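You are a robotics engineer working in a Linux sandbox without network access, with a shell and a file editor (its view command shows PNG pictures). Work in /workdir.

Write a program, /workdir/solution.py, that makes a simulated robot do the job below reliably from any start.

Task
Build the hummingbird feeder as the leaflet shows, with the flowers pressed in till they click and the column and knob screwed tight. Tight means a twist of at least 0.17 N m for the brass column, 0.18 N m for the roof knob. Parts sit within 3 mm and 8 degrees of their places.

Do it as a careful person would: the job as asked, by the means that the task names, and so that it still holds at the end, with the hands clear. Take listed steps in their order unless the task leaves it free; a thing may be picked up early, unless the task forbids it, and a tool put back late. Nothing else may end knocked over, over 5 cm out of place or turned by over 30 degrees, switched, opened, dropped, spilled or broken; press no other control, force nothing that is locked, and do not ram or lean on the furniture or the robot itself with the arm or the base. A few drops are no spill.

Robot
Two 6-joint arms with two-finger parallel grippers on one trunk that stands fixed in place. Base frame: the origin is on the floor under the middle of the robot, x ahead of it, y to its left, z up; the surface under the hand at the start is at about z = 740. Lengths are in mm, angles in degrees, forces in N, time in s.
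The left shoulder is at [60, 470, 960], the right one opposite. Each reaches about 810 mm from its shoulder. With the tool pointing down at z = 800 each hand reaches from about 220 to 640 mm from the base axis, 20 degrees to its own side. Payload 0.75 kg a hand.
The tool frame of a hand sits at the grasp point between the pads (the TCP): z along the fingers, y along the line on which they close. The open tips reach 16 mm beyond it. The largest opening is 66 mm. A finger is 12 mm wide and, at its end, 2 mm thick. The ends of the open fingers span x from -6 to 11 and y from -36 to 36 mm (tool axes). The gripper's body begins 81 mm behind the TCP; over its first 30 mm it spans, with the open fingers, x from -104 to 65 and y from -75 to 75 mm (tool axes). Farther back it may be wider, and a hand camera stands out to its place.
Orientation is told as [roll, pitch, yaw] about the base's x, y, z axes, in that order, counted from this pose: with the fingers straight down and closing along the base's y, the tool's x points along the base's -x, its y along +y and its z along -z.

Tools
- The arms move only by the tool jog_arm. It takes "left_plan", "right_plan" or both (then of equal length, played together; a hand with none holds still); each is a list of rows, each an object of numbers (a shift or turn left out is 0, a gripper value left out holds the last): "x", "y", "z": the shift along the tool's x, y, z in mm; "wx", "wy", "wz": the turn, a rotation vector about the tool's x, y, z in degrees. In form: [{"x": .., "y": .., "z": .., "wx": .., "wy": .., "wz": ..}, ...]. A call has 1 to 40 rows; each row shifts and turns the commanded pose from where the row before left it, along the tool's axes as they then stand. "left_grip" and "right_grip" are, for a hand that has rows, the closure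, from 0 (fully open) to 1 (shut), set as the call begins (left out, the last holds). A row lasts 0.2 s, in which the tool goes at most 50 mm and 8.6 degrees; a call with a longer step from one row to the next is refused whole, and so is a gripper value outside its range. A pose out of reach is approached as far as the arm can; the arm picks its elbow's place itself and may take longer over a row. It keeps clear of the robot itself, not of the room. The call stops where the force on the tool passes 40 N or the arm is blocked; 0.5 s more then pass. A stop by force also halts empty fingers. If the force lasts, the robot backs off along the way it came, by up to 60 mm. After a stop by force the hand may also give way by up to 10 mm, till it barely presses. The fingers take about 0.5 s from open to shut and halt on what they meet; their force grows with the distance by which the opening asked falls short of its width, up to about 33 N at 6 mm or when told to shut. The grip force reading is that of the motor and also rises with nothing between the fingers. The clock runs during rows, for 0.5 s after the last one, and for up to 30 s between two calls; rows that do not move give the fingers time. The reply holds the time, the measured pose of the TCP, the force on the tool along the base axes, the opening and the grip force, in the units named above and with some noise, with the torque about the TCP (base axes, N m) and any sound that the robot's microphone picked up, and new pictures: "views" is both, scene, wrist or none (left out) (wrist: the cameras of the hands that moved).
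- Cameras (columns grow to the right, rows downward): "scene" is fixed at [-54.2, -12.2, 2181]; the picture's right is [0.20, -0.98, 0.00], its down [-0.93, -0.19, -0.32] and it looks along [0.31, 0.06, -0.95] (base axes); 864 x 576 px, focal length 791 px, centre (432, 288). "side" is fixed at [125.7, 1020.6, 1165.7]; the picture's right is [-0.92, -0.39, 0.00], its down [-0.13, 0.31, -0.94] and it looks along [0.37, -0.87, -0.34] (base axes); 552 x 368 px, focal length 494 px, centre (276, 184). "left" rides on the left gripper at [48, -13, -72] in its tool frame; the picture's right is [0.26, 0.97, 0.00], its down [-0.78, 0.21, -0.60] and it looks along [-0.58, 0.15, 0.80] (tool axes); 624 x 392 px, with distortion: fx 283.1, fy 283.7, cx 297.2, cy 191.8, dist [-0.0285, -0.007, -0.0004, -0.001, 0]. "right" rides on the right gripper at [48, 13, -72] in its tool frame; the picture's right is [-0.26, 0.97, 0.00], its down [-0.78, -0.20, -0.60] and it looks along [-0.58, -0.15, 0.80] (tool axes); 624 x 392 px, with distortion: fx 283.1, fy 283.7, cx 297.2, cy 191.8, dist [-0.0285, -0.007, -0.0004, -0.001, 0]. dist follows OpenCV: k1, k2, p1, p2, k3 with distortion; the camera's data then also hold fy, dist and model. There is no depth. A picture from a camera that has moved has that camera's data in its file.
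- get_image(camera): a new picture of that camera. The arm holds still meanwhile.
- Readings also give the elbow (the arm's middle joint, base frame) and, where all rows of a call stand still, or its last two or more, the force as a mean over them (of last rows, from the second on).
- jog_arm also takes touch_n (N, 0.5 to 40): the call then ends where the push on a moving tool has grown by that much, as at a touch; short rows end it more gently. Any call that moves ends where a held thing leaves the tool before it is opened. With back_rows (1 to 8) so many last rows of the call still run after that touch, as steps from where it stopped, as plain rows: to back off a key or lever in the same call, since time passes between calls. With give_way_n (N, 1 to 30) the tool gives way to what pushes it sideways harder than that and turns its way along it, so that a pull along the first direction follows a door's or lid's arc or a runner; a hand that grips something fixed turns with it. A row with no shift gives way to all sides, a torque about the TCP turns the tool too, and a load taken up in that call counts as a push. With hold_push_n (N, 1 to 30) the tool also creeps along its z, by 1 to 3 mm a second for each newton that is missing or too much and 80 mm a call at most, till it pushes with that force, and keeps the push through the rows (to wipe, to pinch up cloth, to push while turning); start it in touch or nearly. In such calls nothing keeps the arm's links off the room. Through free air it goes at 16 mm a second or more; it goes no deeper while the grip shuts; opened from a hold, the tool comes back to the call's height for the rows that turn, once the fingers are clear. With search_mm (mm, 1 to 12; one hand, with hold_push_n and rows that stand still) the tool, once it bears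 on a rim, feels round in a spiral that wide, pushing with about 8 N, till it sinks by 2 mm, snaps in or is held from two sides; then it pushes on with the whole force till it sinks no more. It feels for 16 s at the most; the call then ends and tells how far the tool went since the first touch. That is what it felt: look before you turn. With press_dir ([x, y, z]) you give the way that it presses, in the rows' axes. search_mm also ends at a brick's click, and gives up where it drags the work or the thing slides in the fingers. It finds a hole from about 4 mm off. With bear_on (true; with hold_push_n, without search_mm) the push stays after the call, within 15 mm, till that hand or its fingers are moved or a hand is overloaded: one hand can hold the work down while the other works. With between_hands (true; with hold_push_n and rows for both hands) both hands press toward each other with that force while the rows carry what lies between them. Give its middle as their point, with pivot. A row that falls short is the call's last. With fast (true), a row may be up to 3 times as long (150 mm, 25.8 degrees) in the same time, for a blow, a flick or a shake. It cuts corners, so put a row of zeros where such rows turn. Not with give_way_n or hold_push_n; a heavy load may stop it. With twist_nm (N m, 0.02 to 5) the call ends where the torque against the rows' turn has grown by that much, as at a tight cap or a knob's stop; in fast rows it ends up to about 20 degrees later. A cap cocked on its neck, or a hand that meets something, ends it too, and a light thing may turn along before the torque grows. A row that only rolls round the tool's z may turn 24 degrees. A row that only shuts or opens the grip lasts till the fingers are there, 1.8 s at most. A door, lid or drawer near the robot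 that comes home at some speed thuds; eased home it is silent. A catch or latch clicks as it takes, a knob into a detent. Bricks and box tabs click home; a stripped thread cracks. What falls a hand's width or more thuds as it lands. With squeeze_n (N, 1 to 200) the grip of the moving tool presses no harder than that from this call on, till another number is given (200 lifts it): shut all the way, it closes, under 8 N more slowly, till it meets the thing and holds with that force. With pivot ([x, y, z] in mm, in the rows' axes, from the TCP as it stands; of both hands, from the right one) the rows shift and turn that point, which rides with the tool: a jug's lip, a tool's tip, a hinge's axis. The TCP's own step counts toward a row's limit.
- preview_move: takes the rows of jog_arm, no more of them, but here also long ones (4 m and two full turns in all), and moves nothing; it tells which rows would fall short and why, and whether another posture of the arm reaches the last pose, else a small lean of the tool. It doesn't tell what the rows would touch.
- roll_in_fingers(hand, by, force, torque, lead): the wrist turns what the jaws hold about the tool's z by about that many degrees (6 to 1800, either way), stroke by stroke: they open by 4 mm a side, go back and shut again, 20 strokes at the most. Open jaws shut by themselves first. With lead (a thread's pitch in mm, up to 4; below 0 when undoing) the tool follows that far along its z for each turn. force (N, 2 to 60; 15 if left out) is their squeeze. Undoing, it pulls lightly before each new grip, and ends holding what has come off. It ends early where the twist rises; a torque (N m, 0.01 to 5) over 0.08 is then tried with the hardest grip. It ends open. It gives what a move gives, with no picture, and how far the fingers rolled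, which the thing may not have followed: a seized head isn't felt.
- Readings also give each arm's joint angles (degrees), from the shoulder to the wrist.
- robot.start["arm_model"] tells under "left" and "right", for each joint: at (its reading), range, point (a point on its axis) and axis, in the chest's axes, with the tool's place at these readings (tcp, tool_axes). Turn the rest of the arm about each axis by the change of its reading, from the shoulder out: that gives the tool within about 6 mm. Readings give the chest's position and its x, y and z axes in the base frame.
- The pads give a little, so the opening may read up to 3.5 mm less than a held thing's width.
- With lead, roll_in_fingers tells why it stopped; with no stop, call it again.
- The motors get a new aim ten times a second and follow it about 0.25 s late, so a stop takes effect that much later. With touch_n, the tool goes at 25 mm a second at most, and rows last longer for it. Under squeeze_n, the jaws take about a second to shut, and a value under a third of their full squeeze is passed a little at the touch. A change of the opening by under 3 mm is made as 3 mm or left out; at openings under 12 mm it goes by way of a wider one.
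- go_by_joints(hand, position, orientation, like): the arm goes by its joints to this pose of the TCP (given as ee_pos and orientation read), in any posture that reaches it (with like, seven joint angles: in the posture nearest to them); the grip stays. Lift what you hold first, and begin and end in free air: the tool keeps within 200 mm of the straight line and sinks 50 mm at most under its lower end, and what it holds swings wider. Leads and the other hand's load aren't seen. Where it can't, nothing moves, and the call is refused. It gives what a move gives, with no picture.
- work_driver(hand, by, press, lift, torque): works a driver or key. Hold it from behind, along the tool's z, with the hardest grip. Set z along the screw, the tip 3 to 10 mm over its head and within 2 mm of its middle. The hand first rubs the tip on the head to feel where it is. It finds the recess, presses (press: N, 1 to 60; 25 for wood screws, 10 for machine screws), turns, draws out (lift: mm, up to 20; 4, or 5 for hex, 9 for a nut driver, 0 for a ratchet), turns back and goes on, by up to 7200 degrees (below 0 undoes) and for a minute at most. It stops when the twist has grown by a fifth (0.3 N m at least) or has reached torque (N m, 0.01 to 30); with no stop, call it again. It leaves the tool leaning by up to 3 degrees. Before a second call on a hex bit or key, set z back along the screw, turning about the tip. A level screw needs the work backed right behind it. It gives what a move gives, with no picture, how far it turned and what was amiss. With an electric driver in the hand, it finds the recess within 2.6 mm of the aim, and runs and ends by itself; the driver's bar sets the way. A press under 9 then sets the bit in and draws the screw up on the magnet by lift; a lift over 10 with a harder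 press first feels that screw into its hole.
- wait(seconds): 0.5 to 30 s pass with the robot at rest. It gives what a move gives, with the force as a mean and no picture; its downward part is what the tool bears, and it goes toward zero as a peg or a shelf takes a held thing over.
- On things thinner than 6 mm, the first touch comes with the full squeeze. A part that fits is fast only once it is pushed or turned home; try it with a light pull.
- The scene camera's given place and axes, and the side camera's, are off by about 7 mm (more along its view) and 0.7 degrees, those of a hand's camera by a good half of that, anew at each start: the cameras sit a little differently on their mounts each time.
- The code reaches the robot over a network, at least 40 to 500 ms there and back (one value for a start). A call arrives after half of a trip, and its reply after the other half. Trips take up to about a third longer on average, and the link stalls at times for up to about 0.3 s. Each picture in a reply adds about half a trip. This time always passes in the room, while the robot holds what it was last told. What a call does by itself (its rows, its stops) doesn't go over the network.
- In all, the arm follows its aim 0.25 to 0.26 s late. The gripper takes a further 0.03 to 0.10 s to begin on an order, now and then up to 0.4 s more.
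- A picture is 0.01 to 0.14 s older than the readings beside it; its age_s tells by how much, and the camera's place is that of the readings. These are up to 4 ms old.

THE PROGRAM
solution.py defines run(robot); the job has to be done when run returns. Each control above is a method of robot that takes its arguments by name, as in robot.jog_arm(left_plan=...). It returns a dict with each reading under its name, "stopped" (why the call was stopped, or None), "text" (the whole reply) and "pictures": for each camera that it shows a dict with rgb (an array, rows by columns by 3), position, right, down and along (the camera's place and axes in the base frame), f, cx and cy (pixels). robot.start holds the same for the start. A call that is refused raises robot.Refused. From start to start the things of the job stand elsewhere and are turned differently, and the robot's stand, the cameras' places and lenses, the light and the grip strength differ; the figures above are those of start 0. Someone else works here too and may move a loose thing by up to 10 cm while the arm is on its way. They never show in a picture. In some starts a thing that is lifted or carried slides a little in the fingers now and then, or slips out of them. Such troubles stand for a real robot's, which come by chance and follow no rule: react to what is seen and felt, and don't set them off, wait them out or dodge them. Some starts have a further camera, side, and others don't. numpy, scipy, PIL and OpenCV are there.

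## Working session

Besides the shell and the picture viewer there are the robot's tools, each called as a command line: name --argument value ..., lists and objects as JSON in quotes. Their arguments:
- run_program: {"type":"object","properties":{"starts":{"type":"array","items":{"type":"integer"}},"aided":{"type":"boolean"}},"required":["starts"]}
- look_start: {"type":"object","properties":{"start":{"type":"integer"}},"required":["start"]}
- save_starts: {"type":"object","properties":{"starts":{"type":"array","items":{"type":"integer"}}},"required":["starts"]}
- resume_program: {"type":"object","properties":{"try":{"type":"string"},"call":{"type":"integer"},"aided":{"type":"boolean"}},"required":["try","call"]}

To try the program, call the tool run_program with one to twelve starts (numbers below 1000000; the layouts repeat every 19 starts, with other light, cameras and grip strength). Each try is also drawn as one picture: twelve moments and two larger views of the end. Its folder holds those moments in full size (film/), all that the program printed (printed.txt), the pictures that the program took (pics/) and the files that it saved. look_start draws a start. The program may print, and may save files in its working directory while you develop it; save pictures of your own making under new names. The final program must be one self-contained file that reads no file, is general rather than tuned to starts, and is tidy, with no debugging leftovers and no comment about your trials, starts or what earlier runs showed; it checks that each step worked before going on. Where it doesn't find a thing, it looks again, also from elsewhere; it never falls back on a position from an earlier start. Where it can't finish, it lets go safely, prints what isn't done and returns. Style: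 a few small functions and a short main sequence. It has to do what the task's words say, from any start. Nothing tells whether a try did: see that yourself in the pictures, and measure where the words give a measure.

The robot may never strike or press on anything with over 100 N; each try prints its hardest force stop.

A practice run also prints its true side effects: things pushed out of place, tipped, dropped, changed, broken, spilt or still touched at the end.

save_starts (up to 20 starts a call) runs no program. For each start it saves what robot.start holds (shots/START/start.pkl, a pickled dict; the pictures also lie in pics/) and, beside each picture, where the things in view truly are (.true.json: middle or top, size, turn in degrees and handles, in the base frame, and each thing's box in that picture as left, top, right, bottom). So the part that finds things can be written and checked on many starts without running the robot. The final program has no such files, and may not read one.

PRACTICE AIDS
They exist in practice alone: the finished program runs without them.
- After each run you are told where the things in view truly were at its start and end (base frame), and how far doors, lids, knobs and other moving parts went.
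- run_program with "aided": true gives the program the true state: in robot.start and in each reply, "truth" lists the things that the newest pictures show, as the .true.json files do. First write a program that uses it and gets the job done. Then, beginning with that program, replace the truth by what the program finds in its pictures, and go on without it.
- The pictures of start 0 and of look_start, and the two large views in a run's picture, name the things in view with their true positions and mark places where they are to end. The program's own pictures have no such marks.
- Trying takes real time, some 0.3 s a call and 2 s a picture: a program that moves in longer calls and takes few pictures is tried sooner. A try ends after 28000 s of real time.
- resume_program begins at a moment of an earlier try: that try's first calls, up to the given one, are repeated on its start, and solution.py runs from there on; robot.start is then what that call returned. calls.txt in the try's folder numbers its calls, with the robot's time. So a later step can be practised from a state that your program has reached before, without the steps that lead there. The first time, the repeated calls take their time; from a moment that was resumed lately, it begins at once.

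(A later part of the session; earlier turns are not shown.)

```bash
cd /workdir; cat src/d_search.py src/e_paths.py
```

```text
from d_parts import *  # BUILD


# ---------------------------------------------------------------- finding things

CELL, STEP = 2.0, 3.0
XS, YS = np.arange(170, 720, CELL), np.arange(-700, 660, CELL)
RIM = 42  # cells that are left out at the grid's border


def likeness(rgb, colour):
    """How well colours agree with one, from 0 to 1, whatever the light."""
    rgb, colour = rgb + 8., colour + 8.
    total = rgb.sum(-1)
    off = ((rgb / total[..., None] - colour / colour.sum()) ** 2).sum(-1) / .06 ** 2 + (np.log(total / colour.sum()) / .5) ** 2
    return 1 / (1 + off / 2)


def layer(views, height):
    """Lays the views on a level plane: gives their mean colour, the edges that they agree on, and their number.

    An edge is a complex number with twice the angle of its normal.
    """
    count = colour = slope = np.float32(0)
    for view in views:
        H = view.lens @ inv(view.camera)[:3] @ [[0, CELL, XS[0]], [CELL, 0, YS[0]], [0, 0, TABLE + height], [0, 0, 1]]
        tone, seen = (cv2.warpPerspective(image, H, (len(YS), len(XS)), flags=cv2.INTER_LINEAR | cv2.WARP_INVERSE_MAP)
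                      for image in (view.tone, view.clear))
        seen[np.hypot(XS[:, None] - view.eye[0], YS - view.eye[1]) > 1.6 * (view.eye[2] - TABLE - height)] = 0
        change = cv2.merge([cv2.Sobel(tone, -1, 0, 1), cv2.Sobel(tone, -1, 1, 0)])
        strength = np.sqrt(cv2.blur(np.einsum('ijk,ijk->ij', change, change), (3, 3)) + 600)
        count, colour, slope = count + seen, colour + tone * seen[..., None], slope + change * (seen / strength)[..., None]
    share = 1 / np.maximum(count, 1).astype(np.float32)[..., None]
    return (colour * share) ** 2 / 255, (((slope[..., :3] + 1j * slope[..., 3:]) * share) ** 2).sum(2), count


def gather(stack, points, weights):
    """The weighted mean of a stack of layers at some points, for every place of these points' origin on the grid."""
    total = 0
    for (x, y, z), weight in zip(points, weights):
        i, j, k = RIM + round(x / CELL), RIM + round(y / CELL), int(np.clip(round((z - TABLE) / STEP), 0, len(stack) - 1))
        total = total + weight * stack[k][i:i + len(XS) - 2 * RIM, j:j + len(YS) - 2 * RIM]
    return total.real / len(points)


def fitness(kind, T, edges, colours):
    """How well a part's outline from above and its colour fit the layers, with the part at every cell of the grid."""
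    eye = apply(inv(T), 1e5 * UP)
    lines = np.concatenate([solid.edges(eye) for solid in kind.solids])
    level = (np.abs(lines[:, 3:] @ T[2, :3]) < .7) & (apply(T, lines[:, :3])[:, 2] < TABLE + 45)
    lines = lines[level & ~hidden(kind.solids, lines[:, :3], eye)]
    lines, core = lines[::1 + len(lines) // 70], kind.core[kind.core[:, 2] < 80][::1 + len(kind.core) // 20]
    along = (lines[:, 3:] @ T[:2, :3].T @ [1, -1j]).astype(np.complex64)
    around = ring(min(80, max(kind.radius, kind.height / 3) + 9), TABLE + 8, 12)
    return (gather(edges, apply(T, lines[:, :3]), -along ** 2)
            + gather(colours, apply(T, core), [1.2] * len(core)) - gather(colours, around, [1] * 12))


def guesses(kind, layers, height, count, taken):
    """Likely places of a part that aren't taken, some for each way it can lie; for each place, the poses to try there."""
    edges, colours = [edges for colour, edges, n in layers], [likeness(colour, kind.colour).astype(np.float32) for colour, edges, n in layers]
    groups = [[lift(rise) @ kind.resting(tilt, yaw) for rise in ((0, 8) if kind.small else (0,))
               for yaw in np.arange(0, 360 if tilt % 180 else 360 / (kind.sides or 360), 15)] for tilt in kind.tilts]
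    scores = [np.array([fitness(kind, T, edges, colours) for T in poses]) for poses in groups]
    cells = np.stack(np.meshgrid(XS[RIM:-RIM], YS[RIM:-RIM], height, indexing='ij'), -1)[:, :, 0]

    def tries(near):
        options = [(score[near].max(), pose(cells[near][score[near].argmax()]) @ T) for score, T in zip(np.concatenate(scores), sum(groups, []))]
        return [T for score, T in sorted(options, key=first, reverse=True)]

    def places(best):
        for _ in range(60):
            distance = norm(cells - cells.reshape(-1, 3)[best.argmax()], axis=2)
            best[distance < kind.radius + 6] = -1
            yield tries(distance < 13)

    for score in scores:
        yield from itertools.islice((poses for poses in places(score.max(0)) if not clash(Part(kind, poses[0]), taken())), count)


def colour_match(kind, T, views):
    core = apply(T, kind.core)
    found = [likeness(sample(view.rgb, view.project(core)[None])[0], kind.colour)[view.sees(core)] for view in views]
    return np.concatenate(found + [[0]]).mean()


def showing(views, kind, T):
    return [view for view in views if view.sees(apply(T, kind.core)).any() and norm(view.eye - T[:3, 3]) < 480]


def confirm(kind, T, views):
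    """Fits a part to the views that show it; gives how well its edges and its colour agree, and its pose."""
    views, rock = showing(views, kind, T), 3 if kind.small else .5
    contrast, move = scan(kind.solids, T, views, shifts(8))
    score, T = fit(kind.solids, move @ T, pose(apply(move @ T, UP * kind.height / 2)), views, [3, 3, 2, rock, rock, 7])
    return score * np.sqrt(min(1, colour_match(kind, T, views) / .45) * min(1, contrast / (.2 if kind.small else .1))), T


def refit(kind, T, pivot, view, axes, spread, tips=(0,)):
    """Fits a part that may have shifted along two axes of a pivot, and tipped about its y axis; gives the score and the pose."""
    starts = []
    for yaw, tip in itertools.product((0, 15, -15, 30) if kind.sides > 4 else (0,), tips):
        guess, tipped = T @ spin('z', yaw), pivot @ spin('y', tip) @ inv(pivot)
        contrast, move = scan(kind.solids, tipped @ guess, [view], pivot @ shifts(7, axes) @ inv(pivot))
        starts.append((contrast - abs(tip) / 600, guess, twist(inv(pivot) @ move @ tipped @ pivot)))
    fits = []
    for _, guess, start in [(0, T, 0)] + sorted(starts, key=first)[-5:]:
        score, found = fit(kind.solids, guess, pivot, [view], spread, start=start)
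        fits.append((score - .015 * norm(twist(inv(pivot) @ found @ inv(guess) @ pivot) / spread), score, found))
    return max(fits, key=first)[1:]


def clash(part, others):
    """Whether a part would lie in the same place as one of the others."""
    inner = [apply(thing.pose, np.r_[thing.kind.core, np.outer(np.linspace(.1, .9, 7), UP * thing.kind.height)]) for thing in (part, *others)]
    return any(cKDTree(points).query(inner[0])[0].min() < 8 or norm(part.middle() - other.middle()) < other.kind.radius
               for other, points in zip(others, inner[1:]))


def identify(kind, poses, views):
    """The best fit from any of these poses, with its score."""
    views = showing(views, kind, poses[0])
    scans = sorted(((score, move @ T) for T in poses for score, move in [scan(kind.solids, T, views, shifts(10))]), key=first)
    score, T = max((confirm(kind, T, views) for score, T in scans[-4:]), key=first)
    return max([(score, T)] + [confirm(kind, T @ spin('z', side * 120 / kind.sides), views) for side in (-1, 1) if kind.sides], key=first)


def search(kinds, views, known=(), height=0):
    """Finds parts of these kinds that lie at this height over the table, away from the known parts."""
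    masked, found = [without(view, known) for view in views], list(known)
    layers = [layer(masked, height + rise) for rise in np.arange(0, 46, STEP)]
    search.options = []  # DEV
    for kind in dict.fromkeys(kinds):
        options, wanted = [], kinds.count(kind)
        for poses in guesses(kind, layers, height, 2 + wanted, lambda: found + [Part(kind, T) for score, T in options]):
            options.append(identify(kind, poses, views))
            if sum(score > .65 for score, T in options) >= wanted:
                break
        search.options += [(score, Part(kind, T)) for score, T in options]  # DEV
        for score, T in sorted(options, key=first, reverse=True):
            if wanted and score > .55 and not clash(Part(kind, T), found):
                found.append(Part(kind, T))
                found[-1].score = score  # DEV
                wanted -= 1
    return found[len(known):]


def without(view, parts):
    """The view with these parts covered up."""
    clear = view.clear.copy()
    for part, solid in ((part, solid) for part in parts for solid in part.kind.solids):
        pixels = view.project(apply(part.pose, solid.skin))
        if np.abs(pixels).max() < 2000:
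            cv2.fillConvexPoly(clear, cv2.convexHull(pixels.astype(np.int32)), 0)
    view = copy.copy(view)
    view.clear = cv2.erode(clear, np.ones((7, 7)))
    return view


def clutter(views, parts):
    """Points on whatever else stands on the table: edges that the views agree on, and patches of strong colour."""
    views, heights = [without(view, parts) for view in views], np.arange(-9, 100, STEP)
    strength = np.array([np.abs(cv2.blur(edges.real, (3, 3)) + 1j * cv2.blur(edges.imag, (3, 3))) * (count > 2.5) - 1 / np.maximum(count, 1)
                         for colour, edges, count in (layer(views, height) for height in heights)], np.float32)
    colour, edges, count = layer(views, 8)
    vivid = np.ptp(colour, axis=2) * (count > 1.5)
    vivid = cv2.morphologyEx(np.uint8(vivid > 42 + np.percentile(vivid[count > 3.5], 35)), cv2.MORPH_OPEN, np.ones((4, 4)))
    k, i, j = np.nonzero((strength > .25) & (strength >= maximum_filter(strength, (9, 1, 1))))
    points, strength, votes = np.c_[XS[i], YS[j], TABLE + heights[k]], strength[k, i, j], 0
    kept = (heights[k] > 12) & (cv2.distanceTransform(1 - vivid, cv2.DIST_L2, 3)[i, j] * CELL < heights[k] - 12)
    for view in views:
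        u, v = np.clip(view.project(points), 0, view.size - 1).astype(int).T
        best = np.zeros_like(view.clear)
        np.maximum.at(best, (v, u), strength)
        votes = votes + view.clear[v, u] * np.where(strength > .85 * cv2.dilate(best, np.ones((3, 3)))[v, u], 1, -1.5)
    points, (i, j) = points[kept & (votes >= 3)], np.nonzero(vivid[::2, ::2])
    return np.r_[points[cKDTree(points).query_ball_point(points, 7, return_length=True) >= 7], np.c_[XS[2 * i], YS[2 * j], 0 * i + TABLE + 7]]
from d_search import *  # BUILD


# ---------------------------------------------------------------- finding a way

USUAL = np.array([0, 0, 90, 0, 60, 0])
CRUISE = 800.0  # the loose parts are lower than this


def heading(arm, point, tilt=0.0, swing=0.0, roll=0.0):
    """The tool at a point: tilted from straight down to point away from the shoulder, swung sideways, rolled about itself."""
    point = np.array(point, float)
    return pose(point) @ spin('z', bearing(point - arm.shoulder) + swing) @ spin('y', -tilt) @ DOWN @ spin('z', roll + swing)


def facing(arm, point, distance, *angles):
    """The pose from which the hand's camera sees a point well."""
    return heading(arm, point, *angles) @ pose([.3 * distance, 0, -distance])


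def steady(q):
    """Whether the wrist is well away from being straight and from the shoulder's axis, where small moves take large turns."""
    wrist = apply(forward(0 * UP, q), -HAND * UP)
    return q[4] > 15 and abs(q[3]) < 100 and norm(wrist[:2]) > 110


def strain(arm, T):
    """How awkward a pose is for an arm: 0 if it is easy, infinite if it is out of reach."""
    spare = arm.reach_left(T)
    if spare < 7 or T[2, 2] > -.3:
        return np.inf
    q = arm.solve(T, USUAL)
    if (q < LOWEST).any() or (q > HIGHEST).any() or not steady(q):
        return np.inf
    return max(0, 45 - spare) ** 2 / 60 + max(0, 35 - q[4]) + max(0, abs(q[5]) - 60) / 10 + max(0, abs(q[3]) - 45) / 10


class Room:
    """What a moving hand has to keep away from."""

    def __init__(self, job, arm, but=None):
        self.arm, self.wall, self.floor, self.failed = arm, job.wall, job.floor, job.failed
        self.things = cKDTree(np.concatenate([job.clutter] + [part.points() for part in job.loose + job.built if part not in (arm.load, arm.other.load, but)]))
        self.partner = cKDTree(arm.other.points(arm.other.q))

    def gap(self, points):
        return min(60, self.things.query(points, distance_upper_bound=60)[0].min())

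    def wall_gap(self, points):
        """The room left to the leaflets, which lean back, and to the robot's stand."""
        x, z = points[:, 0], points[:, 2]
        return min((self.wall + .25 * (z - TABLE) - x).min(), np.maximum(x - 200, z - 880).min())

    def gaps(self, points):
        """The room left to the things, the other arm, the floor of this move and the walls."""
        return np.array([self.gap(points), min(90, self.partner.query(points, distance_upper_bound=90)[0].min()) - 25,
                         points[:, 2].min() - self.floor, self.wall_gap(points)])

    def hardship(self, T, width, above):
        """How awkward and how cramped it is for the hand to come down to a pose, and whether that has failed before."""
        cost = strain(self.arm, T)
        if cost == np.inf:
            return cost
        tips, body = apply(T, fingers(width)), self.arm.points(self.arm.solve(T, USUAL), whole=False)
        near = [min(self.gap(points), points[:, 2].min() - TABLE + spare) for points, spare in ((tips, 9), (body, 5))]
        return (max(cost, strain(self.arm, lift(above) @ T)) + 1.5 * max(0, 11 - near[0]) ** 2 + .2 * max(0, 26 - near[1]) ** 2
                + .2 * max(0, 10 - self.wall_gap(body)) ** 2 + 25 * sum(norm((T - F) * [70, 70, 70, 1]) < 25 for F in self.failed))

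    def raised(self, T, height, pull):
        """A pose at this height over T, drawn toward the shoulder as far as the reach demands and by `pull` more."""
        T = lift(max(0, height - T[2, 3])) @ T
        wrist = T[:3, 3] - HAND * T[:3, 2] - self.arm.shoulder
        excess = norm(wrist[:2]) - np.sqrt((STRETCH - 15) ** 2 - wrist[2] ** 2)
        return pose(-unit(wrist * [1, 1, 0]) * (max(0, excess) + pull)) @ T

    def way(self, goal):
        """Joint angles that lead from where the arm is to a pose."""
        arm, start, found = self.arm, self.arm.tool(), []
        if arm.reach_left(goal) < 0 or goal[2, 2] > -.2:
            raise NoWay(f'the {arm.side} hand does not reach that far')
        end = arm.solve(goal, USUAL)
        enough = np.minimum(25, np.minimum(self.gaps(arm.points(arm.q)), self.gaps(arm.points(end))) - 2)
        for pulls, height in itertools.product(((0, 0), (0, 80), (80, 0), (90, 90), (180, 180)), (0, 880, 940, 1000, 1060, 1120)):
            over = [self.raised(T, height, pull) for T, pull in zip((start, goal), pulls)]
            stops = [arm.q, arm.solve(over[0]), arm.solve(over[1], end), end]
            if (height or any(pulls)) and not all(map(steady, stops[1:3])):
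                continue
            path = [q for a, b in zip(stops, stops[1:]) for q in np.linspace(a, b, 2 + int(np.abs((b - a) * [1, 1, 1, .5, .5, .4]).max() / 3))[1:]]
            found.append(((self.gaps(np.concatenate([arm.points(q) for q in path])) - enough).min(), path))
            if found[-1][0] >= 0:
                break
        spare, path = max(found, key=first)
        if spare < -10:
            raise NoWay(f'no free way for the {arm.side} hand')
        return path


# ---------------------------------------------------------------- choosing grasps and places

TILTS = np.arange(-180, 180, 5)
RELAY = 40  # the cost of putting a part down to grip it anew


def turned(T, sides):
    return [T @ spin('z', angle) for angle in np.arange(0, 360, 360 / (sides or 24))]


def facets(kind, T):
    """A part's frame, turned about its axis in all the ways in which the fingers can close along y."""
    if 25 < lean(T) < 160:
        return turned(T @ spin('z', bearing(T[2, :2])), 2)
    return [T @ spin('z', angle) for angle in kind.faces]


def lane(job, sites):
    """The foot's way from where it is to each of these sites."""
    now = job.foot.pose[:2, 3]
    return now + np.linspace(0, 1, 15)[:, None, None] * (sites - now)


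def leeway(job, kind, spots, sites):
    """How much farther than needed a part at these spots is from the feeder at these sites, and from its way there."""
    to_site, to_lane = norm(spots - sites, axis=1), norm(spots - lane(job, sites), axis=2)
    size = max(kind.radius, kind.height / 2)
    needed = {MOAT: 105, SPACER: 110, PERCH: 146}.get(kind, 130 if kind.small else kind.radius + 86)
    return np.minimum(to_site - needed, to_lane.min(0) + 1 - np.minimum(size + 72, np.maximum(to_lane[0], size + 60)))


def building_site(job):
    """Where the feeder is best built: both hands reach it, one of them from straight above, and little is in the way."""
    sites = np.array([job.foot.pose[:2, 3], *itertools.product(np.arange(job.edge + 65, job.wall - 75, 5), range(-200, 201, 5))])
    far = np.array([norm(sites - arm.shoulder[:2], axis=1) for arm in job.arms])
    room = cKDTree(job.clutter[:, :2]).query(lane(job, sites))[0]
    cost = (np.maximum(0, far.min(0) - 512) ** 2 / 8 + np.maximum(0, far.max(0) - 630) ** 2 / 100 + norm(sites - sites[0], axis=1) / 10
            + 3 * np.maximum(0, np.minimum(72, room[0]) - room.min(0)) ** 2)
    for part in job.loose:
        spare = leeway(job, part.kind, part.middle()[:2], sites)
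        cost += np.where(spare < 0, 20 if part.kind is FLOWER else 30, np.maximum(0, 15 - spare) / 2)
    print('  site', sites[0], '->', sites[cost.argmin()], far[:, cost.argmin()].round(), cost.min().round(), 'room', room[:, cost.argmin()].min().round())  # DEV
    return sites[cost.argmin()]


def free_places(job, part):
    """A few places on the table, well apart, where a part can be put down."""
    kind, size = part.kind, max(part.kind.radius, part.kind.height / 2)
    others = np.concatenate([job.clutter] + [other.points() for other in job.loose + job.built if other is not part])
    spots = np.array(list(itertools.product(np.arange(job.edge + size + 15, job.wall - size - 30, 10), range(-450, 451, 10))))
    room = np.minimum(cKDTree(others[:, :2]).query(spots)[0] - size, leeway(job, kind, spots, job.site[None]) + 5)
    merit, places = np.where(room > 12, np.minimum(room, 60) - norm(spots - job.site, axis=1) / 12, -np.inf), []
    while len(places) < 7 and merit.max() > -np.inf:
        places.append(pose([*spots[merit.argmax()], 0]))
        merit[norm(spots - places[-1][:2, 3], axis=1) < 80] = -np.inf
    return places


def rests(job, part, tilts):
    """Ways to put a part down at these tilts, each given as the frames in which it can be gripped there."""
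    kind = part.kind
    return [facets(kind, place @ kind.resting(tilt, yaw)) if tilt else turned(place @ kind.resting(0, 0), 12)
            for place in free_places(job, part) for tilt in tilts for yaw in (range(0, 360, 45) if tilt else [0])]


def plan(job, part, goals, above, preference=lambda tilts: abs(tilts) / 5):
    """The arm to take a part with, the tool's poses for taking it and for delivering it, and whether that is at one of the goals.

    If no grasp serves well both where the part lies and at a goal, it is first brought to a free place on the table.
    """
    kind, rooms = part.kind, [Room(job, arm, but=part) for arm in job.arms]

    def costs(frames, above):
        table = np.array([[[room.hardship(F @ part.grasp(tilt), part.width + 9, above) for F in frames] for tilt in TILTS] for room in rooms])
        return table.min(2), np.array(frames)[table.argmin(2)]

    (here, frames), (there, ends) = costs(facets(kind, part.pose), 40), costs(goals, above)
    there += preference(TILTS)
    routes = [(here + there, ends)]
    if (here + there).min() > here.min() + there.min() + RELAY and part in job.loose:
        stops = [costs(rest, 35) for rest in rests(job, part, {0, kind.lying * (lean(part.pose) > 25)})]
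        onward = [(cost + there).min() for cost, stop in stops]
        onward = [min([last] + [(cost + other).min() + RELAY + rest for (other, _), rest in zip(stops, onward)]) for (cost, _), last in zip(stops, onward)]
        routes += [(here + cost + RELAY + rest, stop) for (cost, stop), rest in zip(stops, onward)]
    total, goals = min(routes, key=lambda route: route[0].min())
    best = np.unravel_index(total.argmin(), total.shape)
    if total[best] > 400:
        raise Trouble(f'no way to grasp the {kind.name}')
    arm, grasp = job.arms[best[0]], part.grasp(TILTS[best[1]])
    print('  plan', kind.name, arm.side, 'tilt', TILTS[best[1]], 'final' if goals is ends else 'RELAY', goals[best][:3, 3].round(), 'cost %.0f here %.0f' % (total[best], here[best]))  # DEV
    return arm, frames[best] @ grasp, goals[best] @ grasp, goals is ends


def vantages(job, arm, point, distance, tilts, side):
    """The best poses from which this arm looks at a point, swung about so far to one side, with the hand clear of everything."""
    room, options = Room(job, arm), []
    for tilt, swing, back in itertools.product(tilts, range(-60, 61, 15), (0, 40, 90, 160, 250)):
        T = facing(arm, point, distance + back, tilt, swing, -swing)
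        if strain(arm, T) < np.inf:
            options.append((strain(arm, T) + (swing - side) ** 2 / 80 + back / 3 + 2 * max(0, 30 - room.gaps(arm.points(arm.solve(T, USUAL))).min()), T))
    return [T for cost, T in sorted(options, key=first)[:6]]
```

```bash
cd /workdir; cat src/f_job.py
```

```text
from e_paths import *  # BUILD


# ---------------------------------------------------------------- knowing where things are

SURVEY = [((400, -30), 20, 0, 0), ((490, 70), 27, 28, 55), ((340, 110), 20, -90, -60), ((400, 200), 18, 75, 100), ((520, 260), 27, -22, -30),
          ((350, 330), -10, 0, -100), ((450, 400), 24, -65, 40), ((500, 500), 21, 45, -45), ((360, 500), -8, 0, 10)]


class Job:
    """The arms, and what is known of the table: the parts, loose or built into the feeder, and what else stands there."""

    def __init__(self, robot):
        self.robot = robot
        self.arms = left, right = Arm(robot, 'left'), Arm(robot, 'right')
        left.other, right.other = right, left
        self.loose, self.built, self.clutter = [], [], np.zeros((1, 3))
        self.foot = self.busy = None  # busy is the part that was last reached for
        self.site = np.zeros(2)
        self.edge, self.wall, self.floor = 300.0, 590.0, 915.0
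        self.slot = []  # where the busy part is to go: poses up its post or hole and on top of that, in the foot's frame
        self.flowers = []  # the poses of those that have clicked, in the cover's frame
        self.failed = []  # poses of the tool from which a step went wrong

    def travel(self, arm, T, **options):
        for _ in range(3):
            if np.abs(arm.sag()).max() > 1.7:
                print('  rebase', arm.side, arm.sag().round(1))  # DEV
                arm.aim = arm.q + arm.slack
            arm.jog(arm.rows(Room(self, arm).way(T)), **options)
            if norm(arm.miss(T)[:3]) < 25:
                return
            print('  travel miss', arm.miss(T).round())  # DEV
        raise Trouble(f'the {arm.side} hand did not get there')

    def park(self, arm):
        T = heading(arm, (330, .9 * arm.shoulder[1], 1020))
        if norm(arm.miss(T)) > 40:
            self.travel(arm, T)

    def look_at(self, arm, point, distance, tilts, side=0):
        """A view of a point from this arm, in a list that is empty if it can't get there."""
        for T in vantages(self, arm, point, distance, tilts, side):
            with contextlib.suppress(NoWay):
                self.travel(arm, T)
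                return [arm.look()]
        print('  no view from', arm.side)  # DEV
        return []

    def watch(self, arm, point):
        """Views of a point from two sides."""
        return [view for side in (-45, 45) for view in self.look_at(arm, point, 120, [45, 55], side)]

    def survey(self, offset=0):
        """Views of the whole table."""
        views = []
        for arm in self.arms:
            self.park(arm.other)
            side = np.sign(arm.shoulder[1])
            for (x, y), tilt, swing, roll in SURVEY:
                T = facing(arm, (x - offset, side * (y + offset), TABLE), 270, tilt, side * swing, side * roll)
                while Room(self, arm).gap(apply(T, fingers(OPEN))) < 30:
                    T = T @ lift(-20)
                self.travel(arm, T)
                views.append(arm.look())
        return views

    def take_stock(self, views):
        """Finds all the parts, and sets the heights so that they stand on the table."""
        parts = search(KINDS, views)
        if len(parts) < len(KINDS):
            return False
        sag = np.median([part.pose[2, 3] for part in parts if part.kind.radius > 30]) - TABLE
        for arm in self.arms:
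            arm.errors[14] -= sag
        for view in views:
            view.locate()
        for part in parts:
            part.pose = lift(-sag) @ part.pose
        self.foot, self.built, self.loose = parts[0], parts[:1], parts[1:]
        self.clutter, self.floor = clutter(views, parts), CRUISE
        self.edge = min(part.middle()[0] for part in parts) - 20
        self.wall = max(part.points()[:, 0].max() for part in parts) + 20
        return True

    def on_site(self):
        """Whether the foot stands where the feeder is to be built, with a corner of its post ahead."""
        return norm(self.foot.pose[:2, 3] - self.site) < 12 and abs(wrap(bearing(self.foot.pose[:, 0]) - 45, 90)) < 20

    def next_part(self, kind):
        """The loose part of this kind that is nearest to the feeder."""
        return min((part for part in self.loose if part.kind is kind), key=lambda part: norm(part.middle() - self.foot.middle()))

    def line_up(self, shift=HERE):
        """Sets the feeder's parts upright on one axis, each at its level; gives them as one shape."""
        x, y = (shift @ self.foot.pose)[:2, 3]
        for part in self.built:
            part.pose = pose([x, y, TABLE + part.level], bearing((shift @ part.pose)[:, 0]) * UP)
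        return [Placed(solid, part.pose) for part in self.built for solid in part.kind.solids]

    def track(self, views, play=1.0, reach=7):
        """Corrects the poses of the feeder's parts and of the load, as the hand of the first view sees them; gives their scores."""
        arm = views[0].arm
        load = [(arm.load.kind.solids, arm.tool() @ arm.hold)] if arm.load else []
        self.line_up(scan(self.line_up(), HERE, views, shifts(reach), load)[1])
        axis = lift(self.built[-1].level) @ pose(self.foot.pose[:3, 3])

        def place(x):
            (slip, *moves), own = x[:-4 * len(self.built)].reshape(-1, 6), x[-4 * len(self.built):].reshape(-1, 4)
            whole, *others = (axis @ untwist(move) @ inv(axis) for move in moves)
            poses = [whole @ part.pose @ pose(play[:3], spin('z', play[3])[:3, :3]) for part, play in zip(self.built, own)]
            poses += [views[0].tool @ PAD @ untwist(slip) @ inv(PAD) @ arm.hold for _ in load]
            return [poses] + [[other @ T for T in poses] for other in others]

        spread = [1, .4, 1, .5, 1.5, .5] + [3, 3, 1.2, .2, .2, 2] + [2, 2, 1.5, .25, .25, .25] * len(views[1:]) + [.25, .25, .3, 2.5] * len(self.built)
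        spread[-2] = play
        x, scores = adjust([part.kind.solids for part in self.built] + [solids for solids, T in load], views, place, spread)
        print('  track', x[6:12], 'other', *[x[6 * k + 6:6 * k + 9] for k in range(1, len(views))], 'hold', x[:6] if load else '', 'top', x[-4:].round(1), scores)  # DEV
        if np.sort(scores[:len(self.built)])[-2:].mean() < .4:
            raise Trouble('the feeder is not where it was')
        poses = place(x)[0]
        for part, T in zip(self.built, poses):
            part.pose = T
        if load:
            arm.hold = inv(views[0].tool) @ poses[-1]
        return scores

    def track_turned(self, views):
        """The same, after the topmost part has been turned."""
        self.line_up()
        top = self.built[-1]
        if top.kind.sides > 4:
            yaws = turned(top.pose, 4 * top.kind.sides)[:4]
            top.pose = max((fit(top.kind.solids, T, T, views[:1], [1.5, 1.5, 1.5, .2, .2, 6]) for T in yaws), key=first)[1]
        return self.track(views, play=2)

    def check_top(self, views):
        """Makes sure that the topmost part is at its level."""
        score, top = self.track_turned(views)[-1], self.built[-1]
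        print('  top', round(score, 2), round(colour_match(top.kind, top.pose, views), 2), (top.pose[2, 3] - self.foot.pose[2, 3] - top.level).round(1))  # DEV
        if score < .3 or colour_match(top.kind, top.pose, views) < .12 or top.pose[2, 3] - self.foot.pose[2, 3] - top.level > 3:
            raise Trouble(f'the {top.kind.name} does not sit at its place')

    def add(self, part, level, views):
        """Counts a part as built in, if it is seen to be at its level."""
        self.built.append(part)
        part.level = level
        try:
            self.check_top(views)
        except Trouble:
            self.built.pop()
            raise
        self.loose.remove(part)

    def engaged(self, T):
        """Whether the busy part, at this pose, is on its post or in its hole."""
        return any(norm((self.foot.pose @ place - T)[:3, 3]) < 4.5 for place in self.slot[:-1]) and lean(T) < 15

    def views_round(self, point, distance, angles):
        """Views of a point from each arm that is near enough, at these tilts and swings."""
        views = []
        for arm in self.arms:
            if norm((point - arm.shoulder)[:2]) < 760:
                self.park(arm.other)
                views += [view for tilt, side in angles for view in self.look_at(arm, point, distance, [tilt, tilt + 10], side)]
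        return views

    def find_feeder(self):
        """Looks for the feeder round where it was."""
        views, solids = self.views_round(self.foot.middle(), 230, [(35, 0)]), self.line_up()
        near = [pose([x, y, 0]) for x, y in itertools.product(range(-120, 121, 24), repeat=2)]
        near = sorted(((score, shift @ T) for T in near for score, shift in [scan(solids, T, views, shifts(15))]), key=first)[-3:]
        axis = self.foot.pose
        score, shift = max((fit(solids, T @ axis @ spin('z', yaw) @ inv(axis), T @ axis, views, [5, 5, .1, .1, .1, 8], sigmas=(5, 4, 3, 2, 1.5, 1, 1))
                            for score, T in near for yaw in range(-30, 31, 15)), key=first)
        print('  found feeder', (shift @ axis)[:3, 3], twist(shift)[5].round(), round(score, 2))  # DEV
        if score > .35:
            self.line_up(shift)
        self.track(views)

    def spot(self, part, views):
        """The pose of a part in these views, if they show it: where it was, in its slot, on the table, or astray on the cover."""
        score, T = max((confirm(part.kind, T, views) for T in [part.pose] + [self.foot.pose @ T for T in self.slot]), key=first)
        print('  as expected?', round(score, 2), T[:3, 3])  # DEV
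        if score > (.45 if self.engaged(T) else .55):
            return T
        others = [other for other in self.loose if other is not part]
        found = search([part.kind], views, others + self.built)
        print('  table', [(round(s, 2), p.middle().round()) for s, p in search.options])  # DEV
        cover = next((other for other in self.built if other.kind.name == 'cover'), None)
        if cover and part.kind.small and not found:
            flowers = [Part(FLOWER, cover.pose @ seat) for seat in self.flowers]
            found = [stray for stray in search([part.kind], views, others + flowers, cover.level + 5)
                     if norm((stray.middle() - cover.middle())[:2]) < cover.kind.radius]
        print('  found', [(p.kind.name, p.pose[:3, 3], round(lean(p.pose)), round(p.score, 2)) for p in found],)  # DEV
        return lift(max(0, TABLE - 1 - found[0].points()[:, 2].min())) @ found[0].pose if found else None

    def find(self, part):
        """Looks for a part round where it was last, round the feeder, and all over the table."""
        places = [part.middle()] * int(norm((part.middle() - self.foot.middle())[:2]) > 60) + [self.built[-1].middle()]
        close = (self.views_round(place, 200, [(0, 0), (30, -45), (30, 45)]) for place in places)
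        for views in itertools.chain(close, map(self.survey, (0, 20))):
            self.shots = views  # DEV
            T = self.spot(part, views)
            if T is not None:
                part.pose = T
                return
        raise Trouble(f'the {part.kind.name} is nowhere to be seen')
```

```bash
cd /workdir; cat src/g_steps.py src/h_build.py
```

```text
from f_job import *  # BUILD


# ---------------------------------------------------------------- handling parts

def nearest(poses, T):
    """The pose that is turned most like T."""
    return min(poses, key=lambda other: norm((other - T)[:3, :3]))


def gripped_facet(part, T):
    return max(facets(part.kind, part.pose), key=lambda F: F[:3, 1] @ T[:3, 1])


def look_closely(job, arm, part):
    view, kind = arm.look(), part.kind
    if part in job.built:
        return job.track([view])
    score, T = refit(kind, part.pose, pose(part.middle()), view, (0, 1), [4, 4, .7, .5, .5, 5])
    print('  seen', twist(inv(part.pose) @ T), round(score, 2), round(colour_match(kind, T, [view]), 2))  # DEV
    if score < .45 or colour_match(kind, T, [view]) < .12:
        raise Trouble(f'the {kind.name} is not where it was')
    part.pose = T


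def reach_for(job, arm, part, T):
    """Looks at a part from close by, and brings the open fingers round it, at about the pose T; gives that pose as corrected."""
    job.busy, grasp = part, inv(gripped_facet(part, T)) @ T
    back = next((back for back in (65, 50, 40) if strain(arm, T @ lift(-back)) < np.inf), 30)
    job.park(arm.other)
    job.travel(arm, T @ lift(-back), opening=OPEN)
    look_closely(job, arm, part)
    T = gripped_facet(part, T) @ grasp
    roomy = part.kind.small and Room(job, arm, but=part).gap(apply(T, fingers(part.width + 20))) > 8
    job.failed.append(T)
    arm.move(T @ lift(-25), opening=part.width + (20 if roomy else 9))
    arm.settle(T @ lift(-25), 1.2, 4)
    arm.move(T @ lift(-14), step=6)
    arm.settle(T @ lift(-14), 1.5, 4)
    arm.move(T, step=5)
    if norm(arm.settle(T, height=1.5)) > 6:
        raise Trouble(f'something keeps the fingers from the {part.kind.name}')
    return T


def take_hold(job, arm, part, T):
    """Grips a part; gives its pose in the tool's frame, as it was meant to be."""
    T = reach_for(job, arm, part, T)
    arm.grip(0)
    print('  gripped', arm.width, arm.miss(T)[:3])  # DEV
    hold = inv(T) @ part.pose
    arm.load, arm.hold, arm.clicks = part, untwist(twist(inv(arm.tool()) @ T) * [1, 0, 1, 0, 1, 0]) @ hold, 0
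    check_width(arm)
    job.failed.pop()
    return hold


def check_width(arm):
    if not -5.5 < arm.width - arm.load.width < 3.5:
        raise Trouble(f'the {arm.load.kind.name} is not in the fingers')


def check_hold(arm, least=.28):
    """Looks at how the load sits in the fingers; gives that view."""
    check_width(arm)
    view, pad = arm.look(), arm.tool() @ PAD
    score, T = refit(arm.load.kind, arm.tool() @ arm.hold, pad, view, (0, 2), [2, .3, 2, .5, 3, .5], tips=range(-32, 33, 8))
    print('  hold', twist(inv(pad) @ T @ inv(arm.hold) @ PAD), round(score, 2), arm.width)  # DEV
    if score < least:
        raise Trouble(f'the {arm.load.kind.name} has shifted in the fingers')
    arm.hold = inv(arm.tool()) @ T
    return view


def withdraw(arm):
    arm.move(arm.tool() @ lift(-min(45, arm.reach_left(arm.tool()) * 1.8)), step=15)
    arm.grip(OPEN)


def release(arm):
    """Opens the fingers a little, and draws them back."""
    arm.load.pose, arm.load = arm.tool() @ arm.hold, None
    arm.grip(arm.width + 11)
    withdraw(arm)


def peck(arm, T, depth):
    """Sets the load down lightly at T; gives the height at which it came to rest. If it didn't sink this deep, it is raised again."""
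    arm.settle(lift(4) @ T, .6, tries=4)
    hover = arm.aim
    arm.move(lift(-2) @ T, step=2)
    heights = [arm.miss(T)[2]]
    log = [arm.miss(T)[:3].round(1)]  # DEV
    while heights[-1] > -depth and (len(heights) < 4 or heights[-2] - heights[-1] > .7) and arm.force()[2] < 14:
        arm.press(2.5)
        heights.append(arm.miss(T)[2])
        log.append(arm.miss(T)[:3].round(1))  # DEV
    print('   peck', *log, arm.force())  # DEV
    check_width(arm)
    if heights[-1] > -depth:
        arm.steer(hover + arm.yielding(4 * UP))
    return heights[-1]


def feel_in(arm, T, depth):
    """Pecks round T in a spiral; tells whether the load went in."""
    arm.move(lift(6) @ T, step=4)
    rise = 0
    for k in range(10):
        height = peck(arm, pose(.5 * k ** .5 * spin('z', 137.5 * k)[:3, 0] + rise * UP) @ T, depth)
        rise += max(0, height)
        if height <= -depth or rise > 8:
            break
    return height <= -depth


def set_down(job, arm, goal):
    """Puts the load on the table."""
    part = arm.load
    job.travel(arm, lift(35) @ goal @ inv(arm.hold))
    check_hold(arm, least=0)
    T = goal @ inv(arm.hold)
    arm.settle(lift(8) @ T, 1.2, 3)
    for height in (2, -1, -4):
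        arm.move(lift(height) @ T, step=2)
        if arm.miss(T)[2] > height + 2:
            break
    print('  set down', arm.miss(T), arm.force())  # DEV
    release(arm)
    part.pose = lift(goal[2, 3] - part.pose[2, 3]) @ part.pose


def put_aside(job, arm):
    """Puts the load down on a free place, or back where it was."""
    kind, room = arm.load.kind, Room(job, arm)
    goals = [arm.load.pose] + [place @ kind.resting(tilt, yaw) @ spin('z', side) for place in free_places(job, arm.load)
                               for tilt in {0, kind.lying} for yaw in range(0, 360, 15) for side in (range(0, 360, 30) if tilt else [0])]
    set_down(job, arm, min(goals, key=lambda goal: room.hardship(goal @ inv(arm.hold), arm.width + 10, 35)))


def pick_up(job, part, goals, above):
    """Lifts a part; gives the arm, where to bring it, and whether that is one of the goals."""
    arm, T, end, final = plan(job, part, goals, above)
    goal = end @ take_hold(job, arm, part, T)
    arm.move(lift(45) @ arm.tool())
    check_width(arm)
    return arm, goal, final


def pull_free(job, part):
    """Slides the lying column by its stud away from anything that leaves no room for a finger."""
    room = Room(job, job.arms[0], but=part)
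    if room.gap(apply(part.pose, [part.grip * UP])) > 21:
        return
    shift = max(ring(30, 0, 12), key=lambda shift: sum(room.gap(part.points() + share * shift) for share in (.3, .6, 1)))
    print('  pull free', room.gap(apply(part.pose, [part.grip * UP])), shift)  # DEV
    part.by_stud = True
    try:
        arm, T, _, _ = plan(job, part, facets(COLUMN, part.pose), 10)
        take_hold(job, arm, part, T)
        T = pose(shift) @ arm.tool()
        arm.move(T, step=3)
        arm.settle(T, 3, 3, tries=3)
        release(arm)
    finally:
        part.by_stud = False


def fetch(job, part, goals, above):
    """Takes a part so that it can be brought to one of the goals; gives the arm and that goal."""
    if part.kind is COLUMN and lean(part.pose) > 45:
        pull_free(job, part)
    for _ in range(5):
        upturned = part.upturned
        arm, goal, final = pick_up(job, part, sum(rests(job, part, [100]), []) if upturned else goals, 35 if upturned else above)
        if final and not upturned:
            return arm, goal
        set_down(job, arm, goal)
        if upturned:
            job.find(part)
    raise Trouble(f'the {part.kind.name} does not come to hand')


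def insert(job, part, base, seats, entries, depth):
    """Brings a part over one of some seats on a part of the feeder, and gets it in this deep at each height where they meet.

    Gives the arm and the seat.
    """
    if job.engaged(part.pose):
        arm, T, _, _ = plan(job, part, [part.pose], 10)
        take_hold(job, arm, part, T)
        return arm, nearest(seats, inv(base.pose) @ part.pose)
    arm, goal = fetch(job, part, [lift(8) @ base.pose @ seat for seat in seats], entries[-1] + 28)
    seat = nearest(seats, inv(base.pose) @ goal)
    job.slot = [inv(job.foot.pose) @ base.pose @ lift(height) @ seat for height in [*range(0, entries[-1] - 4, 5), entries[-1]]]
    job.travel(arm, lift(entries[-1] + 36) @ base.pose @ seat @ inv(arm.hold))
    for _ in range(3):
        views = [check_hold(arm)] + job.watch(arm.other, (base.pose @ seat)[:3, 3] + (entries[-1] + 10) * UP)
        job.shots = views  # DEV
        job.track(views)
        seat = nearest(seats, inv(base.pose) @ arm.tool() @ arm.hold)
        T = base.pose @ seat @ inv(arm.hold)
        arm.settle(lift(entries[-1] + 28) @ T, 1.2, 4)
        if all(feel_in(arm, lift(entry) @ T, depth) for entry in entries):
            return arm, seat
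        arm.move(lift(entries[-1] + 36) @ T, step=5)
    raise Trouble(f'the {part.kind.name} does not go in')


def drag(arm, goal):
    """Slides the heavy foot over the table, taking about half of its weight."""
    start = arm.tool()
    for _ in range(12):
        if arm.force()[2] < -8 or arm.miss(start)[2] > 2:
            break
        arm.push(4 * UP)
    for _ in range(40):
        miss = -arm.miss(goal @ inv(arm.hold))
        print('   drag', miss.round(1), arm.force(), arm.width)  # DEV
        if norm(miss[:2]) < 4 and abs(miss[5]) < 3:
            break
        share = min(.8, 25 / norm(miss[:2]), 12 / abs(miss[5]))
        arm.push([*miss[:2] * share, min(0, miss[2] + 2) / 2], miss[5] * share * UP, step=4)
    arm.slack = np.zeros(6)
    arm.push(arm.tool()[:3, 3] - arm.tool(arm.aim)[:3, 3] + 5 * UP, step=5)
from g_steps import *  # BUILD


# ---------------------------------------------------------------- the steps of the leaflet

PITCH = 1.25
TIGHT = .36  # N m as read, of which the wrist's friction takes a part


def look_round(job):
    for offset in (0, 20, -15):
        views = job.survey(offset)
        if calibrate(job.arms, views) and job.take_stock(views):
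            job.views = views  # DEV
            return
    raise Trouble('not all parts were found')


def place_foot(job):
    """Clears a site at which a hand can screw from straight above, and slides the foot there."""
    foot = job.foot
    if not job.on_site():
        job.site = building_site(job)
    for part in job.loose:
        if leeway(job, part.kind, part.middle()[:2], job.site[None]) < 0:
            goals = sum(rests(job, part, [part.kind.lying * (lean(part.pose) > 25)]), [])
            set_down(job, *fetch(job, part, goals, 35))
    for _ in range(4):
        if job.on_site():
            return
        arm, T, end, _ = plan(job, foot, facets(FOOT, pose([*job.site, TABLE], 45 * UP)), 10, lambda tilts: abs(tilts - 30))
        drag(arm, end @ take_hold(job, arm, foot, T))
        release(arm)
        job.track([arm.look()] + job.look_at(arm.other, apply(foot.pose, 130 * UP), 120, [40]), reach=30)
    raise Trouble('the foot is not at its site')


def put_on(job, kind, level, entries=(STUD, POST)):
    """Lowers a part with a hole to its level, past the heights at which it meets a stud or the post."""
    if len(job.built) == 1 and not job.on_site():
        place_foot(job)
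    part = job.next_part(kind)
    arm, seat = insert(job, part, job.foot, turned(lift(level), 4 * (kind.sides == 4)), [round(entry - level) for entry in entries], 3)
    T = job.foot.pose @ seat @ inv(arm.hold)
    T, height = pose([*arm.miss(T)[:2], 0]) @ T, arm.miss(T)[2]
    body = apply(inv(arm.hold), BODY)
    low = max(1, STUD + 6 - level - body[norm(body[:, :2], axis=1) < 20, 2].min(initial=999))
    for height in np.linspace(height, low, 2 + int(abs(height - low) / 25))[1:]:
        arm.move(lift(height) @ T, step=5)
    print('  lowered', round(low), arm.miss(T), arm.force())  # DEV
    release(arm)
    job.add(part, level, [arm.look(), arm.other.look()])


def press_in(job, port):
    """Presses a flower into a port of the cover until it clicks."""
    part, cover = job.next_part(FLOWER), job.built[-1]
    arm, seat = insert(job, part, cover, turned(pose([*port, -7]), 0), [12], 7)
    resting, T = arm.aim, arm.tool()
    try:
        for _ in range(14):
            if not arm.clicks:
                check_width(arm)
                arm.press(3.5)
                print('   press', arm.miss(T)[:3], arm.force())  # DEV
    finally:
        if arm.clicks:
            job.loose.remove(part)
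            job.flowers.append(seat)
            cover.kind = cover.kind.with_flower(port)
    arm.steer(resting)
    release(arm)
    if not arm.clicks:
        raise Trouble('the flower does not click')


def wound_back(arm, part):
    """The tool's pose on a part's axis from which the wrist has half a turn ahead of it."""
    grasps = [F @ part.grasp(0) @ pose([PAD[0, 3], 0, 0]) for F in facets(part.kind, part.pose)]
    return min(grasps, key=lambda T: abs(arm.solve(T, USUAL)[5] + 90))


def tighten(arm):
    """Turns on in small steps with the hardest grip; tells whether it is tight. The whole feeder may turn before TIGHT is read."""
    arm.grip(0)
    twists = [0, 0, 0]
    while len(twists) < 36 and np.mean(twists[-3:]) < TIGHT:
        arm.roll(3)
        twists.append(arm.twist())
    print('   tighten', np.round(twists[3:], 2))  # DEV
    return len(twists) < 36 or np.mean(twists[-6:]) > .75 * TIGHT


def screw_down(job, level):
    """Screws the topmost part down to its level, half a turn at a time, and tightens it."""
    part, snug = job.built[-1], False
    arm = min(job.arms, key=lambda arm: norm(part.pose[:2, 3] - arm.shoulder[:2]))
    reach_for(job, arm, part, wound_back(arm, part))
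    for _ in range(24):
        start, tight = arm.q[5], snug and tighten(arm)
        if not snug:
            arm.grip(0, squeeze=12)
            arm.roll(180, twist_nm=.12)
        print('   stroke', (arm.q[5] - start).round(), (arm.tool() @ lift(8))[:3, 3] - part.pose[:3, 3], arm.width, arm.twist().round(2))  # DEV
        snug = bool(arm.reply['stopped']) or arm.twist() > .15
        part.level = max(level, part.level - PITCH * (arm.q[5] - start) / 360)
        arm.grip(part.width + 11)
        if tight:
            withdraw(arm)
            part.level = level
            return job.check_top([arm.look()] + job.look_at(arm.other, part.middle(), 120, [45, 55]))
        arm.roll(-90 - arm.q[5])
        job.track_turned([arm.look()])
        arm.settle(wound_back(arm, part), 1, 2, tries=4)
    raise Trouble(f'the {part.kind.name} does not get tight')


STEPS = [('foot', place_foot), ('ant moat', put_on, MOAT, 18), ('spacer', put_on, SPACER, 52), ('perch ring', put_on, PERCH, 86),
         ('basin', put_on, BASIN, 106), ('cover', put_on, COVER, 134), *[('flower', press_in, port) for port in PORTS],
         ('column', put_on, COLUMN, 160, [STUD]), ('screwing the column', screw_down, 154), ('roof', put_on, ROOF, 192, [221]),
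         ('knob', put_on, KNOB, 233, [238]), ('screwing the knob', screw_down, 226)]


# ---------------------------------------------------------------- the main sequence

def back_off(job):
    """Takes both hands out of the way, and puts down what they hold."""
    for arm in job.arms:
        if arm.load and (arm.load in job.built or arm.width < arm.load.width - 6 or job.engaged(arm.tool() @ arm.hold)):
            arm.load = None
        if not arm.load:
            arm.grip(min(OPEN, arm.width + 10))
        arm.move(lift(np.clip(TABLE + 290 - arm.tool()[2, 3], 0, 60)) @ arm.tool(), step=10)
        if not arm.load:
            arm.grip(OPEN)
    for arm in job.arms:
        if arm.load:
            job.park(arm.other)
            put_aside(job, arm)


def attempt(job, step, *details):
    """Does a step; after trouble, looks where things are now and tries again."""
    job.slot, loose = [], len(job.loose)
    for tries in range(6):
        try:
            if tries:
                back_off(job)
                job.find_feeder()
                if job.busy in job.loose:
                    job.find(job.busy)
            return step(job, *details)
        except Trouble as trouble:
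            print('Trouble:', trouble)
            print('TROUBLE at call', job.robot.n)  # DEV
            if len(job.loose) < loose:
                return attempt(job, back_off)
    raise Trouble('this step keeps going wrong')


def clear_hands(job):
    for _ in range(4):
        try:
            back_off(job)
            for arm in job.arms:
                job.park(arm)
            return
        except Trouble as trouble:
            print('Trouble:', trouble)


def run(robot):
    job, steps = Job(robot), list(STEPS)
    try:
        look_round(job)
        save(job, 'survey')  # DEV
        while steps:
            attempt(job, *steps[0][1:])
            steps.pop(0)
            save(job, len(STEPS) - len(steps))  # DEV
        print('The feeder is built.')
    except Trouble as trouble:
        print(f'Giving up, as {trouble}. Not done:', ', '.join(step[0] for step in steps))
    clear_hands(job)
```

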